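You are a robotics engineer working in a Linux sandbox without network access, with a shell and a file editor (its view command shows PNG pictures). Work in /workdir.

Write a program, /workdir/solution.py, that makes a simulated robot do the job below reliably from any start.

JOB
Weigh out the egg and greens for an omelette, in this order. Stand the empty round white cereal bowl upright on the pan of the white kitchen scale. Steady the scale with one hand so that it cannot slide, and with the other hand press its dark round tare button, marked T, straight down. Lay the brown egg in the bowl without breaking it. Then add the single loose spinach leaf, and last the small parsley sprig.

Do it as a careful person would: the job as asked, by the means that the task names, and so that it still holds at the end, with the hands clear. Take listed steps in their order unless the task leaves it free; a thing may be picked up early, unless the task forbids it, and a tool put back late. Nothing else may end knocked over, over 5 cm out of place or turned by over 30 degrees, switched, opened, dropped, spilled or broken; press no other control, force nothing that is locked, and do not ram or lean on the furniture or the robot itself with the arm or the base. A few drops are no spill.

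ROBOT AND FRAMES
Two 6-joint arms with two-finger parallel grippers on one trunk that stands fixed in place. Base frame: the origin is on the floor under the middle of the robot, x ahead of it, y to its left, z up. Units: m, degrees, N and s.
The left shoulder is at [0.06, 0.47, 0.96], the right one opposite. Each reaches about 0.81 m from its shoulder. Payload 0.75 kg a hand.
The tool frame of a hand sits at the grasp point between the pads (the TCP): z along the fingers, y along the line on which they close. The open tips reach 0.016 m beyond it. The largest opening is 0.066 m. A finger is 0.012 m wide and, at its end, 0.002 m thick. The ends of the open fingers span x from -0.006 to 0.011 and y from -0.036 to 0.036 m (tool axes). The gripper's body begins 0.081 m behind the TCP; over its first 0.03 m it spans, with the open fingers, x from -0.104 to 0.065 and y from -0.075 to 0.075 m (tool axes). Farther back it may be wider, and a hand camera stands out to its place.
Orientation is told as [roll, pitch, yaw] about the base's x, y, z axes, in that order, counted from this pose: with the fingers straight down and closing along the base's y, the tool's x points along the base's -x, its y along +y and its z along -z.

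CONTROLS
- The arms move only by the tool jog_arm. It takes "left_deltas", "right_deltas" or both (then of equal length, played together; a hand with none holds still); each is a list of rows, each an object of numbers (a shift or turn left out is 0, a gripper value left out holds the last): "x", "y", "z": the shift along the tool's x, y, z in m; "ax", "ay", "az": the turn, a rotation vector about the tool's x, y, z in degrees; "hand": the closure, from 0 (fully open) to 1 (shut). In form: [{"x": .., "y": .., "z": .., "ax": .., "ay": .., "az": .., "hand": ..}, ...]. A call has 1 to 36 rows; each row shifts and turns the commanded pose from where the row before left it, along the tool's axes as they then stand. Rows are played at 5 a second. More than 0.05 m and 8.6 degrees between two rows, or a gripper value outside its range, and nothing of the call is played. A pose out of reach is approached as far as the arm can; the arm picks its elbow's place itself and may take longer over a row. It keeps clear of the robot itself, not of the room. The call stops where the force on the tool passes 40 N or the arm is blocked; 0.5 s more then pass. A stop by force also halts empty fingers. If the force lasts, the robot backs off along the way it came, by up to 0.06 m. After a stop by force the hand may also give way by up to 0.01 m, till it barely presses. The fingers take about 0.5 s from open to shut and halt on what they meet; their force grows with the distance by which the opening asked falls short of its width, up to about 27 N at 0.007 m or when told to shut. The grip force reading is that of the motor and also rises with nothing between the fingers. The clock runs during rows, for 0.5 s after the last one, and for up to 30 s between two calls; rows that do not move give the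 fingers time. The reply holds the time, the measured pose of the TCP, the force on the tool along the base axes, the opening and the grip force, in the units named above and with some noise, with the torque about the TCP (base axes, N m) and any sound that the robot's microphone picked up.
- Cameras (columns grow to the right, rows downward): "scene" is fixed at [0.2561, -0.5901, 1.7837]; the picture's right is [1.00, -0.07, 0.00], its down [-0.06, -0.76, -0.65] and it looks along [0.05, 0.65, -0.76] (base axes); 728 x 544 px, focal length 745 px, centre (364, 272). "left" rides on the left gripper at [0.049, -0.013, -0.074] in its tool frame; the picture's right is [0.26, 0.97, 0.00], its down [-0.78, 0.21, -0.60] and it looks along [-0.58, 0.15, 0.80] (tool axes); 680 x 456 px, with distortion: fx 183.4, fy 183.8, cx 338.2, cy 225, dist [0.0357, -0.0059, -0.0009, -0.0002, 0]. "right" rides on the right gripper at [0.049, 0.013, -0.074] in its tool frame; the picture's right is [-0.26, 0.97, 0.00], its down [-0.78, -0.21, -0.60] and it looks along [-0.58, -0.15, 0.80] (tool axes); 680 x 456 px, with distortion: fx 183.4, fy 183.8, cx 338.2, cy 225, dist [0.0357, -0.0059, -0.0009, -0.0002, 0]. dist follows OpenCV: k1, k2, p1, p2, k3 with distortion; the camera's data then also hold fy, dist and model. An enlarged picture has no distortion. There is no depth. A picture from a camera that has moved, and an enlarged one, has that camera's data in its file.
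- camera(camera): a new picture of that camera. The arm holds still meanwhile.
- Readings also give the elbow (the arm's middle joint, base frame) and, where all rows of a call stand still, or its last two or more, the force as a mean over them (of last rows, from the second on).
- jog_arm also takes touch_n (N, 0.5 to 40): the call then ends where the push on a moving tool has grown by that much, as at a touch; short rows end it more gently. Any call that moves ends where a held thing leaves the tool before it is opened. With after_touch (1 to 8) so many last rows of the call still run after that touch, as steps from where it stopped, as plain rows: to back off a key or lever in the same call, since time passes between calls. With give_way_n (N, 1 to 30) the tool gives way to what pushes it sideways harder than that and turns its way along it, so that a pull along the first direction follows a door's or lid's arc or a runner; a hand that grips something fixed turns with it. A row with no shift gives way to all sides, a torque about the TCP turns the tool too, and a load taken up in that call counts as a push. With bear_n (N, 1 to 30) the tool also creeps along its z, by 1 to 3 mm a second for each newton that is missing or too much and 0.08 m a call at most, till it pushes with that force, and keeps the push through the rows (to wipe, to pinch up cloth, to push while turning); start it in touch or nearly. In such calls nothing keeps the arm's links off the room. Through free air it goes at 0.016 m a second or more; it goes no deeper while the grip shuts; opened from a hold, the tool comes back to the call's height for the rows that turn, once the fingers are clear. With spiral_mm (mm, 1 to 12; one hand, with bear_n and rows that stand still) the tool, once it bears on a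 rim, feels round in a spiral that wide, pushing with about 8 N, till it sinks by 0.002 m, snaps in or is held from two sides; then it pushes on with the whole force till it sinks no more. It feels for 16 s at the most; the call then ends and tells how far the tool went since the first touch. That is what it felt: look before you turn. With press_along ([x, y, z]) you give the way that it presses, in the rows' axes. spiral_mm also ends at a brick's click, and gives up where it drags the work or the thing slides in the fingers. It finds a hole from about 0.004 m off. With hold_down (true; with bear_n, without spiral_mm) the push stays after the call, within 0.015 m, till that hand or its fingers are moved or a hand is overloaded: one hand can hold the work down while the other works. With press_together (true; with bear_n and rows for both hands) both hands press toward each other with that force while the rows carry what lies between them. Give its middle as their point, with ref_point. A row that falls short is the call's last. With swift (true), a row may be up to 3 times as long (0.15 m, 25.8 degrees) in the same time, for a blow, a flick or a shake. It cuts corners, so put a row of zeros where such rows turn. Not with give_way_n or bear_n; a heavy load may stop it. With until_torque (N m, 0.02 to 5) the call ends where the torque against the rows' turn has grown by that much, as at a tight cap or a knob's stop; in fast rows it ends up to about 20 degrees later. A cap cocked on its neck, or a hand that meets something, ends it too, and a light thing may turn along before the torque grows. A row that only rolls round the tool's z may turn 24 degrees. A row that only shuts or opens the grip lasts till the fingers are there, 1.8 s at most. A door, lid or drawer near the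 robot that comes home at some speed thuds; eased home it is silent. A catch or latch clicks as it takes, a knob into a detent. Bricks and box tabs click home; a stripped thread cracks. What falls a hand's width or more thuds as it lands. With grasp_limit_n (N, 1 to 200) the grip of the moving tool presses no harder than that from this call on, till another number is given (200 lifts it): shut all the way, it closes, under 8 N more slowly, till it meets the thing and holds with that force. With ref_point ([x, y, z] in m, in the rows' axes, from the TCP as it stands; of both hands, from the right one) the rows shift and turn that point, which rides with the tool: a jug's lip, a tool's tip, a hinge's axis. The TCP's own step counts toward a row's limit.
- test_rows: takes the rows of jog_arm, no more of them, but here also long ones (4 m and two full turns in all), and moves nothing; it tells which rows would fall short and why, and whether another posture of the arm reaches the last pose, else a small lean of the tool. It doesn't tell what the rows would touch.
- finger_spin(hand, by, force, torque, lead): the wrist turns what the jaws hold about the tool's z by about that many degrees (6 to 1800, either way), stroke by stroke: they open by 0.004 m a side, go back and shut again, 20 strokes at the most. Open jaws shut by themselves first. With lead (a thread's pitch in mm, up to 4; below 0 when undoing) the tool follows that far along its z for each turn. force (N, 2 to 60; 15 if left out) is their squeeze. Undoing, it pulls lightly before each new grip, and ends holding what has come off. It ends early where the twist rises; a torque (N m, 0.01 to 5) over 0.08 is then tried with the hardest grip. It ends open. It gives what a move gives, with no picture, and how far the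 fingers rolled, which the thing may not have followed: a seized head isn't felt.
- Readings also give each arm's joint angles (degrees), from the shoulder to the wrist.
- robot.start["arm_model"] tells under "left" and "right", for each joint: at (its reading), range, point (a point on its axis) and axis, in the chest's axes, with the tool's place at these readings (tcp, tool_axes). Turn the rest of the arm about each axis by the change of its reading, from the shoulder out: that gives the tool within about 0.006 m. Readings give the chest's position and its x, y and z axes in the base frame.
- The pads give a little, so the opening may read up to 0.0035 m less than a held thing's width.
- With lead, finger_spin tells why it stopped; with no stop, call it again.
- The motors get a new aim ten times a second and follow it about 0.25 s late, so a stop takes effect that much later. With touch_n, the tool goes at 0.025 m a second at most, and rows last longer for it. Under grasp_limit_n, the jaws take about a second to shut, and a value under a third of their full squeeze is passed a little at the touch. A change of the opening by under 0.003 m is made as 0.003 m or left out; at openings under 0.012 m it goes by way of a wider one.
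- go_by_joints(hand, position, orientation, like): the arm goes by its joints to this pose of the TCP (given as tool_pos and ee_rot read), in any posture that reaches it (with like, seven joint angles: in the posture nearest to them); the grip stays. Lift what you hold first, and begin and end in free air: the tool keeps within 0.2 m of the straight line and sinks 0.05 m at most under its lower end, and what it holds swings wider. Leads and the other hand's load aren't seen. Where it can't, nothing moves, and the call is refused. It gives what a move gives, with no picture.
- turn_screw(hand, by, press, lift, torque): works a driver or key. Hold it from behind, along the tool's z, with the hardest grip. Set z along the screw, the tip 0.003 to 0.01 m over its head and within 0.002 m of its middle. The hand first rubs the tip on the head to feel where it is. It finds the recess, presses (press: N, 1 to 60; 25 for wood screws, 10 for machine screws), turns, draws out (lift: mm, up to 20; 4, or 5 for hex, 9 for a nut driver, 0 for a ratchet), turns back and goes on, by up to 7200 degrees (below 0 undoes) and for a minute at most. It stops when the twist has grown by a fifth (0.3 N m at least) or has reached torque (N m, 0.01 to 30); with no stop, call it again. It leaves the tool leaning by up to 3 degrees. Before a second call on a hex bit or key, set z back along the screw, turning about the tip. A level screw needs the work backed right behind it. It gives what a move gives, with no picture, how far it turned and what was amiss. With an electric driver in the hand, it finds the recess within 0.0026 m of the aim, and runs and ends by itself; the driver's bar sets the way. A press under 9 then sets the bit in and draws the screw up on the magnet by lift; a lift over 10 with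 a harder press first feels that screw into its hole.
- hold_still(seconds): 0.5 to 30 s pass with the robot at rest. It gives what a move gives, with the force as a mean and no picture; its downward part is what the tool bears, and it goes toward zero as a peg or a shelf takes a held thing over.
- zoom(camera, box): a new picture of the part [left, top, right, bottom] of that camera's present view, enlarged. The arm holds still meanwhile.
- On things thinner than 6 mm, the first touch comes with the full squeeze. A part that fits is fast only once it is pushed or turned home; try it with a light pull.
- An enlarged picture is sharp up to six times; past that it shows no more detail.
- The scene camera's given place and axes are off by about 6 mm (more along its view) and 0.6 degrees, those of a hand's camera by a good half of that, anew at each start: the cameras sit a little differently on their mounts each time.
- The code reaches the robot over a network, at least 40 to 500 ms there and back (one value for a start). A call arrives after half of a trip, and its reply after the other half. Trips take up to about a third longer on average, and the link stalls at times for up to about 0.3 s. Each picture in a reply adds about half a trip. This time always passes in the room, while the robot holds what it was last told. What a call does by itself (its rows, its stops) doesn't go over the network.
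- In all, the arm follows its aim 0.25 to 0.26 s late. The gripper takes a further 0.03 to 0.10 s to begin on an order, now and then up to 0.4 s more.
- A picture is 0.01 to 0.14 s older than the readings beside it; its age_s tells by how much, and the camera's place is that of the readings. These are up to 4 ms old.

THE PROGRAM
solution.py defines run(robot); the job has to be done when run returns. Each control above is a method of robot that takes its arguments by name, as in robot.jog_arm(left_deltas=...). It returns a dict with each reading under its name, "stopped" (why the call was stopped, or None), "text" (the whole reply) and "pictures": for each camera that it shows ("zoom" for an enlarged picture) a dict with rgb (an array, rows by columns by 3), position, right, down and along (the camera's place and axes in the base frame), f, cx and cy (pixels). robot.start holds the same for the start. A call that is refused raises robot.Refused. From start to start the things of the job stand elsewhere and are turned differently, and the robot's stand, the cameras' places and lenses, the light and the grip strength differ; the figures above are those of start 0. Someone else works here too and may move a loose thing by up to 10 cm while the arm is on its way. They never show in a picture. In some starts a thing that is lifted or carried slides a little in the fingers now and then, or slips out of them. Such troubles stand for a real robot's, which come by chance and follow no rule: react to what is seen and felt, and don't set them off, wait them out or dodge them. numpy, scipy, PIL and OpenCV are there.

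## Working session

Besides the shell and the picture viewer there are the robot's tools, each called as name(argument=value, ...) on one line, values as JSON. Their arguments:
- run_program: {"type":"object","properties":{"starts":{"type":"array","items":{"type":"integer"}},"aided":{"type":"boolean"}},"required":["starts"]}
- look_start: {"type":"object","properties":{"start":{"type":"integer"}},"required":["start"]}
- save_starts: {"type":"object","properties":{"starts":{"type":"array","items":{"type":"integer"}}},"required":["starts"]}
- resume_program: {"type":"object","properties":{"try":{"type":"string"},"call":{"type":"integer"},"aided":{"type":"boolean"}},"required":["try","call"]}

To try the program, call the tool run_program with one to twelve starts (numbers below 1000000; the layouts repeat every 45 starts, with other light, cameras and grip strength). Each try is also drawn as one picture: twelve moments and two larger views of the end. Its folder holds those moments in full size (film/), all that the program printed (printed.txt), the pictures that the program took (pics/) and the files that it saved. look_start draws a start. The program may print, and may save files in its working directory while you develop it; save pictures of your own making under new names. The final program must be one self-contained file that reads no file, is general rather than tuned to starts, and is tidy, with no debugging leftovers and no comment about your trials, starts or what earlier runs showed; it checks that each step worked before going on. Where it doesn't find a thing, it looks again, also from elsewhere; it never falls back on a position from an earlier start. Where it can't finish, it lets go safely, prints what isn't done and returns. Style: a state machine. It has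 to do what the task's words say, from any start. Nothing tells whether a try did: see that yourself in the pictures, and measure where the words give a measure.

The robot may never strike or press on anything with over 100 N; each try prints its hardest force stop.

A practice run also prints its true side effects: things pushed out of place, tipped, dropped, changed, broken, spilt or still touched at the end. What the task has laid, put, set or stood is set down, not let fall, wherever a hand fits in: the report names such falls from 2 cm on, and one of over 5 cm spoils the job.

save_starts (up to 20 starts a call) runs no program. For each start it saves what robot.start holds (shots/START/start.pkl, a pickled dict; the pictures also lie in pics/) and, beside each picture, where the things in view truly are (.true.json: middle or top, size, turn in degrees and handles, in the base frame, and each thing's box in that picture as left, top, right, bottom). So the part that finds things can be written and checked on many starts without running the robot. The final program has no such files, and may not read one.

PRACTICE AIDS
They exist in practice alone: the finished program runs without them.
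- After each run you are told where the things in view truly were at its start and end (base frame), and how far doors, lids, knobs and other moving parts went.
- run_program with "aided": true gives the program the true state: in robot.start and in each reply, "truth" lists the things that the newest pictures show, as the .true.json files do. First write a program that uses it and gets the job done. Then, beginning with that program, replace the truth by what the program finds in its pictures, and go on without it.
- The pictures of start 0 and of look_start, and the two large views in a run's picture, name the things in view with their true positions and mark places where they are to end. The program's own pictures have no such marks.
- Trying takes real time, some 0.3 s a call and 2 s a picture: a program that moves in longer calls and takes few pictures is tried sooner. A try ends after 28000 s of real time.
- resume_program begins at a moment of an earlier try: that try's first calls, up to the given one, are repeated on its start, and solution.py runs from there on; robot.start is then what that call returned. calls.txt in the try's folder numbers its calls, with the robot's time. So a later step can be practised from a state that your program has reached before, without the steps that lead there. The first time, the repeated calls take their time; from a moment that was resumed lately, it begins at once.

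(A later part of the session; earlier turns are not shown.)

run_program(starts=[2,14,48], aided=true)

```text
start 2: the program ran to its end; ended at 87 s after 76 calls; force stops 0; side effects: none; picture: runs/005_start2/film.png
truly, at the start (base frame, m): cereal bowl middle [0.42, 0.281, 0.934], turned -94.0 degrees; kitchen scale pan top [0.468, -0.01, 0.918], turned -90.0 degrees; kitchen scale middle [0.45, -0.01, 0.909], turned -90.0 degrees; kitchen scale tare button middle [0.364, -0.065, 0.919], slid to -0.0 (shut 0.0, open 0.002); egg middle [0.392, -0.115, 0.919], turned -98.0 degrees; spinach leaf middle [0.257, -0.265, 0.904], turned 69.0 degrees; parsley sprig middle [0.272, 0.047, 0.921], turned -100.0 degrees
truly, at the end (base frame, m): cereal bowl middle [0.42, 0.281, 0.934], turned -94.0 degrees; kitchen scale pan top [0.468, -0.01, 0.918], turned -90.0 degrees; kitchen scale middle [0.45, -0.01, 0.909], turned -90.0 degrees; kitchen scale tare button middle [0.364, -0.065, 0.919], slid to -0.0 (shut 0.0, open 0.002); egg middle [0.392, -0.115, 0.919], turned -98.0 degrees; spinach leaf middle [0.257, -0.265, 0.904], turned 69.0 degrees; parsley sprig middle [0.272, 0.047, 0.921], turned -100.0 degrees; square dinner plate middle [0.659, 0.453, 0.914], turned -83.0 degrees
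truly, parts that move: kitchen scale tare button slides from 0 (shut) to 2 (open) mm: -0 at the start, -0 to -0 on the way, -0 at the end; top right island drawer slides from 0 (shut) to 475 (open) mm: 0 at the start, 0 to 0 on the way, 0 at the end; second right island drawer slides from 0 (shut) to 475 (open) mm: 0 at the start, 0 to 0 on the way, 0 at the end; dial turns from 0 (shut) to 355 (open) degrees: 0 at the start, 0 to 0 on the way, 0 at the end
t err mm [ 0.7 -1.3 -1.8] rot [-0.5 -0.1 -0.2] F [-18.8, -22.3, -11.1] L 0.587 [49.7, 38.3, 0.0, 40.3, -0.4, 101.8, 0.0] None []
right err mm [ 0.8 -1.2 -1.2] rot [-0.6 -0.  -0.2] F [-19.2, -22.9, -9.8] L 0.589 [49.7, 39.6, 0.0, 37.9, -0.4, 103.0, 0.0] None []
right err mm [ 1.6  0.2 -6.3] rot [-0.9  0.3 -0.1] F [9.6, 10.5, 8.4] L 0.587 [49.7, 39.3, 0.0, 39.3, -0.4, 102.3, 0.0] None []
right err mm [  2.1   1.1 -15.6] rot [-1.6  0.9 -0.1] F [16.6, 20.4, 7.5] L 0.584 [49.8, 39.2, 0.0, 41.4, -0.4, 101.3, 0.0] None []
right err mm [  2.6   1.6 -21.7] rot [-2.2  1.4 -0.1] F [22.4, 25.4, 7.0] L 0.581 [49.7, 38.9, 0.0, 43.1, -0.4, 100.6, 0.0] None []
right err mm [  2.4   0.6 -21.6] rot [-2.2  1.4  0.1] F [17.0, 19.7, 4.4] L 0.581 [50.0, 38.7, 0.0, 43.5, -0.4, 100.4, 0.1] None []
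right err mm [  2.9   0.1 -21.7] rot [-2.2  1.3  0.1] F [13.1, 14.5, 0.8] L 0.581 [50.3, 38.6, 0.0, 43.5, -0.4, 100.4, 0.3] None []
right err mm [  3.2  -0.2 -21.1] rot [-2.2  1.3  0.2] F [13.4, 15.5, 1.2] L 0.581 [50.6, 38.6, 0.0, 43.6, -0.4, 100.4, 0.6] None []
right err mm [  0.8   1.8 -21.1] rot [-2.2  1.3  0.1] F [20.7, 25.8, 7.1] L 0.581 [50.6, 38.5, 0.0, 43.6, -0.4, 100.4, 0.6] None []
right err mm [  0.5   1.9 -21. ] rot [-2.2  1.3  0. ] F [8.4, 10.3, -1.7] L 0.581 [50.3, 38.6, 0.0, 43.5, -0.4, 100.4, 0.4] None []
right err mm [  0.3   2.5 -20.5] rot [-2.2  1.3  0. ] F [6.5, 8.3, -2.4] L 0.581 [50.0, 38.6, 0.0, 43.5, -0.4, 100.5, 0.2] None []
right err mm [  0.5   1.8 -21.2] rot [-2.2  1.3  0. ] F [-2.6, -2.3, -7.9] L 0.583 [49.9, 38.6, 0.0, 42.9, -0.4, 101.0, 0.1] None []
right err mm [  0.5   1.2 -21.1] rot [-2.2  1.3  0. ] F [-2.5, -2.2, -8.2] L 0.584 [49.9, 38.6, 0.0, 42.3, -0.4, 101.6, 0.0] None []
right err mm [  0.5   1.2 -20.4] rot [-2.1  1.2  0. ] F [-2.9, -3.0, -8.2] L 0.585 [49.9, 38.7, 0.0, 41.5, -0.4, 102.3, 0.0] None []
right err mm [  0.7   1.4 -17. ] rot [-1.9  1.1 -0. ] F [9.0, 12.0, 3.1] L 0.584 [49.9, 38.6, 0.0, 41.5, -0.4, 102.2, 0.0] None []
right err mm [  1.2   1.9 -17. ] rot [-1.9  1.1 -0. ] F [18.9, 22.4, 7.8] L 0.583 [49.9, 38.5, 0.0, 42.3, -0.4, 101.3, 0.0] None []
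right err mm [  1.1   1.5 -19.4] rot [-2.   1.2  0. ] F [18.8, 23.4, 7.9] L 0.581 [49.9, 38.4, 0.0, 43.5, -0.4, 100.4, 0.0] None []
right err mm [  4.9   4.5 -13.5] rot [-1.6  0.8  0.1] F [13.8, 16.5, 6.5] L 0.556 [49.8, 20.3, 0.0, 57.2, -0.4, 104.3, -0.2] None []
right err mm [ 2.1  1.7 -1. ] rot [-0.1  0.4  0.2] F [11.7, 2.1, 6.8] L 0.431 [5.7, -23.9, 0.0, 100.3, -0.1, 103.9, 0.3] None []

start 14: the program ran to its end; ended at 95 s after 76 calls; force stops 0; side effects: none; picture: runs/005_start14/film.png
truly, at the start (base frame, m): cereal bowl middle [0.357, 0.302, 0.934], turned -149.0 degrees; kitchen scale pan top [0.476, 0.008, 0.918], turned -90.0 degrees; kitchen scale middle [0.458, 0.008, 0.909], turned -90.0 degrees; kitchen scale tare button middle [0.372, -0.048, 0.919], slid to -0.0 (shut 0.0, open 0.002); egg middle [0.401, -0.177, 0.919], turned -111.0 degrees; spinach leaf middle [0.427, -0.144, 0.904], turned 70.0 degrees; parsley sprig middle [0.297, 0.131, 0.921], turned -89.0 degrees
truly, at the end (base frame, m): cereal bowl middle [0.357, 0.302, 0.934], turned -149.0 degrees; kitchen scale pan top [0.476, 0.008, 0.918], turned -90.0 degrees; kitchen scale middle [0.458, 0.008, 0.909], turned -90.0 degrees; kitchen scale tare button middle [0.372, -0.048, 0.919], slid to -0.0 (shut 0.0, open 0.002); egg middle [0.401, -0.177, 0.919], turned -111.0 degrees; spinach leaf middle [0.427, -0.144, 0.904], turned 70.0 degrees; parsley sprig middle [0.297, 0.131, 0.921], turned -89.0 degrees; square dinner plate middle [0.659, 0.453, 0.914], turned -83.0 degrees
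truly, parts that move: kitchen scale tare button slides from 0 (shut) to 2 (open) mm: -0 at the start, -0 to -0 on the way, -0 at the end; top right island drawer slides from 0 (shut) to 475 (open) mm: 0 at the start, 0 to 0 on the way, 0 at the end; second right island drawer slides from 0 (shut) to 475 (open) mm: 0 at the start, 0 to 0 on the way, 0 at the end; dial turns from 0 (shut) to 355 (open) degrees: 0 at the start, 0 to 0 on the way, 0 at the end
 0.1 -1.7 -2.4] rot [-0.7 -0.2 -0.1] F [-20.2, -23.8, -10.8] L 0.587 [50.3, 38.1, 0.0, 40.7, -0.6, 101.6, 0.1] None []
right err mm [ 0.5 -1.4 -2.5] rot [-0.7 -0.2 -0.1] F [-20.8, -25.7, -13.3] L 0.589 [50.3, 39.4, 0.0, 38.4, -0.6, 102.6, 0.0] None []
right err mm [ 1.9  0.2 -6.5] rot [-1.   0.1 -0.1] F [12.5, 14.8, 9.3] L 0.587 [50.3, 39.4, 0.0, 39.2, -0.6, 102.3, 0.0] None []
right err mm [  2.    0.8 -18.1] rot [-2.   0.9 -0.1] F [21.3, 24.6, 8.5] L 0.584 [50.3, 39.4, 0.0, 41.6, -0.7, 101.2, 0.0] None []
right err mm [  2.5   0.8 -20.9] rot [-2.3  1.  -0.1] F [21.5, 27.0, 9.4] L 0.581 [50.3, 38.6, 0.0, 43.5, -0.7, 100.4, 0.0] None []
right err mm [  2.6  -0.  -20.6] rot [-2.3  1.   0.1] F [18.2, 22.6, 5.8] L 0.581 [50.6, 38.4, 0.0, 43.8, -0.7, 100.3, 0.1] None []
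right err mm [  2.    0.3 -20.5] rot [-2.3  1.   0.1] F [17.9, 21.5, 6.2] L 0.581 [51.0, 38.4, 0.0, 43.8, -0.7, 100.3, 0.5] None []
right err mm [  2.4   0.2 -20.2] rot [-2.3  1.   0.1] F [14.9, 18.3, 3.2] L 0.581 [51.3, 38.4, 0.0, 43.8, -0.7, 100.3, 0.8] None []
right err mm [  0.4   1.9 -19.9] rot [-2.2  0.9  0.1] F [6.0, 10.1, -1.6] L 0.581 [51.2, 38.3, 0.0, 43.8, -0.7, 100.3, 0.8] None []
right err mm [  0.3   1.9 -19.6] rot [-2.2  0.9  0.1] F [-1.2, -0.4, -5.9] L 0.581 [50.9, 38.3, 0.0, 43.8, -0.7, 100.3, 0.5] None []
right err mm [  0.2   2.1 -19.1] rot [-2.1  0.9  0.1] F [-4.8, -5.1, -8.5] L 0.581 [50.6, 38.3, 0.0, 43.7, -0.7, 100.3, 0.2] None []
right err mm [  0.6   1.3 -21. ] rot [-2.3  1.   0.1] F [-6.2, -5.6, -9.8] L 0.583 [50.5, 38.3, 0.0, 43.5, -0.7, 100.6, 0.1] None []
right err mm [  0.8   1.3 -16.4] rot [-1.9  0.7  0.1] F [-8.9, -11.2, -10.8] L 0.584 [50.5, 38.3, 0.0, 42.0, -0.7, 101.7, 0.1] None []
right err mm [  0.7   1.2 -13.4] rot [-1.7  0.5  0.1] F [-11.3, -12.4, -11.2] L 0.585 [50.5, 38.3, 0.0, 40.9, -0.7, 102.5, 0.0] None []
right err mm [  1.5   2.  -10.2] rot [-1.4  0.3  0.1] F [14.5, 17.9, 9.7] L 0.584 [50.5, 38.3, 0.0, 40.9, -0.7, 102.2, 0.0] None []
right err mm [  1.7   1.8 -14.4] rot [-1.8  0.5  0.1] F [17.9, 21.1, 8.7] L 0.583 [50.5, 38.2, 0.0, 42.3, -0.7, 101.2, 0.0] None []
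right err mm [  1.9   2.  -14.1] rot [-1.7  0.5  0.1] F [17.4, 22.2, 8.7] L 0.581 [50.5, 38.2, 0.0, 42.8, -0.7, 100.7, 0.0] None []
right err mm [  3.    3.5 -15.6] rot [-1.6  0.4 -0. ] F [15.5, 19.5, 9.3] L 0.556 [50.5, 19.5, 0.0, 58.7, -0.7, 103.3, 0.1] None []
right err mm [ 2.7  0.2 -0.4] rot [-0.2  0.2  0.1] F [12.1, 2.4, 7.8] L 0.431 [5.4, -23.9, 0.0, 100.2, -0.2, 103.9, 0.0] None []

start 48: the program ran to its end; ended at 87 s after 76 calls; force stops 0; side effects: none; picture: runs/005_start48/film.png
truly, at the start (base frame, m): cereal bowl middle [0.361, 0.276, 0.934], turned -88.0 degrees; kitchen scale pan top [0.465, 0.014, 0.918], turned 1.0 degrees; kitchen scale middle [0.465, -0.004, 0.909], turned 1.0 degrees; kitchen scale tare button middle [0.522, -0.089, 0.919], slid to -0.0 (shut 0.0, open 0.002); egg middle [0.518, -0.227, 0.919], turned -180.0 degrees; spinach leaf middle [0.257, -0.143, 0.904], turned 112.0 degrees; parsley sprig middle [0.292, 0.057, 0.921], turned 114.0 degrees
truly, at the end (base frame, m): cereal bowl middle [0.361, 0.276, 0.934], turned -88.0 degrees; kitchen scale pan top [0.465, 0.014, 0.918], turned 1.0 degrees; kitchen scale middle [0.465, -0.004, 0.909], turned 1.0 degrees; kitchen scale tare button middle [0.522, -0.089, 0.919], slid to -0.0 (shut 0.0, open 0.002); egg middle [0.518, -0.227, 0.919], turned -180.0 degrees; spinach leaf middle [0.257, -0.143, 0.904], turned 112.0 degrees; parsley sprig middle [0.292, 0.057, 0.921], turned 114.0 degrees; square dinner plate middle [0.659, 0.453, 0.914], turned -83.0 degrees
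truly, parts that move: kitchen scale tare button slides from 0 (shut) to 2 (open) mm: -0 at the start, -0 to -0 on the way, -0 at the end; top right island drawer slides from 0 (shut) to 475 (open) mm: 0 at the start, 0 to 0 on the way, 0 at the end; second right island drawer slides from 0 (shut) to 475 (open) mm: 0 at the start, 0 to 0 on the way, 0 at the end; dial turns from 0 (shut) to 355 (open) degrees: 0 at the start, 0 to 0 on the way, 0 at the end
t err mm [ 0.9 -1.7 -2.2] rot [-0.6  0.  -0.5] F [-18.6, -21.7, -10.6] L 0.587 [49.0, 38.5, 0.0, 40.0, -0.4, 102.0, 0.3] None []
right err mm [ 0.8 -1.3 -1.9] rot [-0.6 -0.  -0.4] F [-19.5, -22.6, -9.9] L 0.589 [49.0, 39.7, 0.0, 37.8, -0.4, 103.0, 0.3] None []
right err mm [ 2.  -0.1 -6.9] rot [-1.1  0.4 -0.4] F [10.5, 12.7, 7.9] L 0.587 [49.0, 39.6, 0.0, 39.0, -0.4, 102.6, 0.3] None []
right err mm [  2.5   0.6 -16.4] rot [-1.8  1.1 -0.4] F [18.8, 21.4, 7.1] L 0.584 [49.0, 39.4, 0.0, 41.0, -0.4, 101.7, 0.3] None []
right err mm [  2.5   0.8 -20.3] rot [-2.1  1.3 -0.4] F [22.7, 24.0, 7.9] L 0.581 [49.0, 38.7, 0.0, 43.2, -0.4, 100.7, 0.3] None []
right err mm [  3.    0.2 -20.3] rot [-2.1  1.3 -0.2] F [20.4, 22.6, 6.4] L 0.581 [49.3, 38.7, 0.0, 43.2, -0.4, 100.7, 0.3] None []
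right err mm [  2.9  -0.1 -20.1] rot [-2.1  1.3 -0.2] F [18.7, 20.9, 5.6] L 0.581 [49.6, 38.6, 0.0, 43.3, -0.4, 100.7, 0.6] None []
right err mm [  2.9   0.1 -19.9] rot [-2.1  1.3 -0.1] F [17.9, 19.5, 5.2] L 0.581 [49.9, 38.6, 0.0, 43.3, -0.4, 100.7, 0.9] None []
right err mm [  0.6   2.1 -19.6] rot [-2.1  1.3 -0.1] F [1.3, 1.9, -4.1] L 0.581 [49.9, 38.6, 0.0, 43.2, -0.4, 100.7, 0.9] None []
right err mm [  0.4   2.1 -19.5] rot [-2.1  1.3 -0.2] F [8.9, 12.4, 1.7] L 0.581 [49.6, 38.6, 0.0, 43.2, -0.4, 100.7, 0.7] None []
right err mm [  0.2   2.2 -19.4] rot [-2.1  1.3 -0.2] F [17.4, 22.3, 7.1] L 0.581 [49.3, 38.5, 0.0, 43.3, -0.4, 100.6, 0.4] None []
right err mm [  0.3   1.5 -21.6] rot [-2.2  1.4 -0.2] F [-3.4, -2.5, -7.7] L 0.583 [49.2, 38.5, 0.0, 43.1, -0.4, 100.9, 0.3] None []
right err mm [  0.3   1.7 -19. ] rot [-2.   1.2 -0.2] F [-5.0, -4.7, -8.0] L 0.584 [49.2, 38.6, 0.0, 42.0, -0.4, 101.8, 0.3] None []
right err mm [  0.5   1.8 -15.4] rot [-1.7  0.9 -0.2] F [-7.8, -8.2, -8.7] L 0.585 [49.2, 38.6, 0.0, 40.7, -0.4, 102.7, 0.3] None []
right err mm [  0.8   1.9 -15. ] rot [-1.8  1.  -0.2] F [16.3, 20.4, 8.4] L 0.584 [49.2, 38.5, 0.0, 41.3, -0.4, 102.2, 0.3] None []
right err mm [  1.3   2.1 -13.8] rot [-1.7  0.9 -0.2] F [15.8, 19.8, 7.8] L 0.583 [49.2, 38.5, 0.0, 41.7, -0.4, 101.7, 0.3] None []
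right err mm [  1.2   1.9 -16.3] rot [-1.8  1.1 -0.2] F [17.5, 22.1, 8.3] L 0.581 [49.2, 38.4, 0.0, 42.9, -0.4, 100.8, 0.3] None []
right err mm [  3.3   5.  -14.3] rot [-1.5  0.8 -0.2] F [14.0, 17.9, 7.8] L 0.556 [49.3, 20.0, 0.0, 57.7, -0.4, 103.9, 0.3] None []
right err mm [ 3.9  1.1 -0.5] rot [-0.4  0.2  0. ] F [10.7, 1.9, 6.0] L 0.431 [5.7, -23.7, 0.0, 100.1, -0.4, 103.8, 0.4] None []
```

```bash
cd /workdir; cat > dev/t3.py <<'E'
import pickle,numpy as np,cv2
ims=[]
for s in (2,14,48):
    T,log=pickle.load(open(f'runs/005_start{s}/log.pkl','rb'))
    ims.append(np.hstack([log[i][2]['rgb'][:,:,::-1] for i in (7,13,24)]))
cv2.imwrite('pics/t.png',cv2.resize(np.vstack(ims),None,fx=0.8,fy=0.8,interpolation=cv2.INTER_AREA))
E
python3 dev/t3.py; head -28 runs/005_start2/printed.txt | cut -c1-150
```

```text
left err mm [ 0.6  0.4 -1.6] rot [-0.7  0.7 -0. ] F [11.4, -1.3, 11.2] L 0.431 [4.3, -24.1, 0.0, 100.6, 0.8, 104.1, -0.7] None []
right err mm [ 2.9  0.1 -1.6] rot [-0.1  0.9  0. ] F [11.6, -0.4, 9.3] L 0.431 [5.1, -23.5, 0.0, 100.2, 0.0, 104.3, -0.1] None []
left err mm [-2.1 -0.5  5. ] rot [-0.1  0.1  0.3] F [-16.6, 21.8, -15.8] L 0.577 [51.1, 27.6, 0.0, 45.6, 0.1, 106.8, 0.5] None []
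left err mm [-0.7 -0.1  4.7] rot [-0.  -0.2 -0.4] F [2.6, -2.8, 5.5] L 0.577 [51.0, 27.6, 0.0, 45.7, -0.1, 106.5, 39.7] None []
left err mm [-0.5 -0.9  3.4] rot [-0.2 -0.1  0.3] F [-4.1, 5.5, -2.8] L 0.577 [51.0, 27.6, 0.0, 45.9, 0.0, 106.2, -39.6] None []
left err mm [-0.7  0.   1.9] rot [ 0.1 -0.  -0.3] F [-2.2, 2.7, 0.1] L 0.577 [51.0, 27.7, 0.0, 46.1, -0.1, 106.3, -0.3] None []
left err mm [-1.3  0.5  3.1] rot [ 0.4  0.2 -0.2] F [-17.2, 23.2, -10.1] L 0.586 [51.0, 37.0, 0.0, 39.6, -0.1, 103.8, -0.1] None []
left err mm [ 1.6 -3.2 -7.9] rot [ 1.   0.7 -0.1] F [14.0, -17.6, 9.0] L 0.528 [51.1, 13.9, 0.0, 69.4, -0.1, 98.0, 0.0] None []
left err mm [-3.7  2.8  1.5] rot [ 0.5  0.5 -0.1] F [-14.5, 19.3, -11.0] L 0.563 [51.0, 23.8, 0.0, 54.8, 0.1, 82.2, -0.1] None []
left err mm [-1.3  0.8  6.9] rot [-0.1  0.  -0.1] F [0.4, 0.3, 5.3] L 0.560 [50.9, 29.5, 0.0, 55.1, 0.2, 65.3, -0.2] None []
left err mm [-0.5 -0.5  3. ] rot [-0.1 -0.  -0.1] F [-22.5, 20.7, -14.1] L 0.581 [42.5, 34.3, 0.0, 43.0, 0.1, 92.6, -0.1] None []
left err mm [-0.   1.8 -5. ] rot [ 0.8  0.4 -0.1] F [-10.7, 18.2, -11.1] L 0.581 [59.3, 34.4, 0.0, 44.4, -0.1, 92.2, -0.2] None []
left err mm [ -0.2  -2.5 -13.9] rot [ 1.5  1.1 -0.7] F [-0.3, -0.4, -5.3] L 0.576 [51.1, 34.1, 0.0, 46.6, 0.0, 91.2, 69.5] None []
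left err mm [  0.2  -2.  -15.4] rot [ 1.3  1.2 -0. ] F [11.2, -15.7, 4.2] L 0.576 [51.0, 33.9, 0.0, 47.2, 0.1, 90.7, -70.0] None []
left err mm [-0.3 -1.9  4.3] rot [-0.5 -0.5 -0.6] F [-2.2, 1.8, 1.3] L 0.581 [51.1, 36.0, 0.0, 43.2, -0.1, 100.2, -0.4] None []
left err mm [ 2.9 -2.8 -8.1] rot [ 0.8  0.6 -0.3] F [15.2, -19.9, 10.0] L 0.556 [50.9, 19.3, 0.0, 57.5, -0.1, 104.1, -0.4] None []
left err mm [4.9 1.6 0.9] rot [-0.7  0.4 -0.1] F [10.0, -2.4, 7.1] L 0.431 [4.1, -23.4, 0.0, 99.7, 0.7, 104.1, -1.1] None []
right err mm [ 1.4 -0.5 -1.8] rot [-0.5 -0.3 -0.2] F [-15.6, -19.5, -12.3] L 0.577 [49.7, 27.7, 0.0, 46.9, -0.5, 105.7, 0.1] None []
right err mm [ 1.3 -0.5 -1.3] rot [-0.5 -0.2 -0.3] F [-11.0, -12.7, -8.1] L 0.577 [49.8, 27.8, 0.0, 46.6, -0.5, 105.9, -39.9] None []
right err mm [ 0.9  0.2 -1.5] rot [-0.5  0.   0.2] F [2.7, 3.1, 5.6] L 0.577 [49.8, 28.0, 0.0, 46.3, -0.3, 106.2, 39.7] None []
right err mm [ 1.3  0.3 -1.8] rot [-0.5 -0.1 -0.2] F [-0.9, -1.7, 1.9] L 0.577 [49.8, 28.0, 0.0, 46.3, -0.4, 106.1, 0.1] None []
right err mm [-1.4 -1.4 -1.3] rot [-0.9  0.2 -0.1] F [-17.6, -20.4, -9.2] L 0.586 [49.9, 37.0, 0.0, 40.6, -0.4, 103.3, 0.1] None []
right err mm [  5.4   4.2 -13.3] rot [-1.7  0.9  0.1] F [13.9, 16.3, 6.5] L 0.528 [49.7, 15.0, 0.0, 68.9, -0.4, 98.0, -0.2] None []
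right err mm [-0.9 -0.6 -1.1] rot [-0.8  0.2  0.1] F [-9.8, -13.6, -6.0] L 0.563 [49.9, 24.6, 0.0, 54.0, -0.4, 82.2, 0.0] None []
right err mm [-0.9 -0.2  3.3] rot [-0.5 -0.3  0.2] F [1.4, 1.4, 6.2] L 0.560 [49.9, 29.9, 0.0, 55.1, -0.5, 65.2, -0.1] None []
right err mm [ 1.6 -1.7 -3.7] rot [-0.6 -0.2 -0.2] F [-13.2, -23.7, -9.7] L 0.581 [58.1, 34.2, 0.0, 44.6, -0.5, 91.7, 0.0] None []
right err mm [ -0.4   1.4 -10.8] rot [-1.4  0.8 -0.1] F [-11.3, -8.9, -9.8] L 0.581 [41.6, 35.4, 0.0, 43.8, -0.5, 92.4, 0.2] None []
right err mm [  3.8   0.5 -20.5] rot [-2.   1.1 -0.1] F [3.4, 3.6, -4.6] L 0.576 [49.6, 34.6, 0.0, 46.9, -0.5, 90.8, -70.1] None []
```

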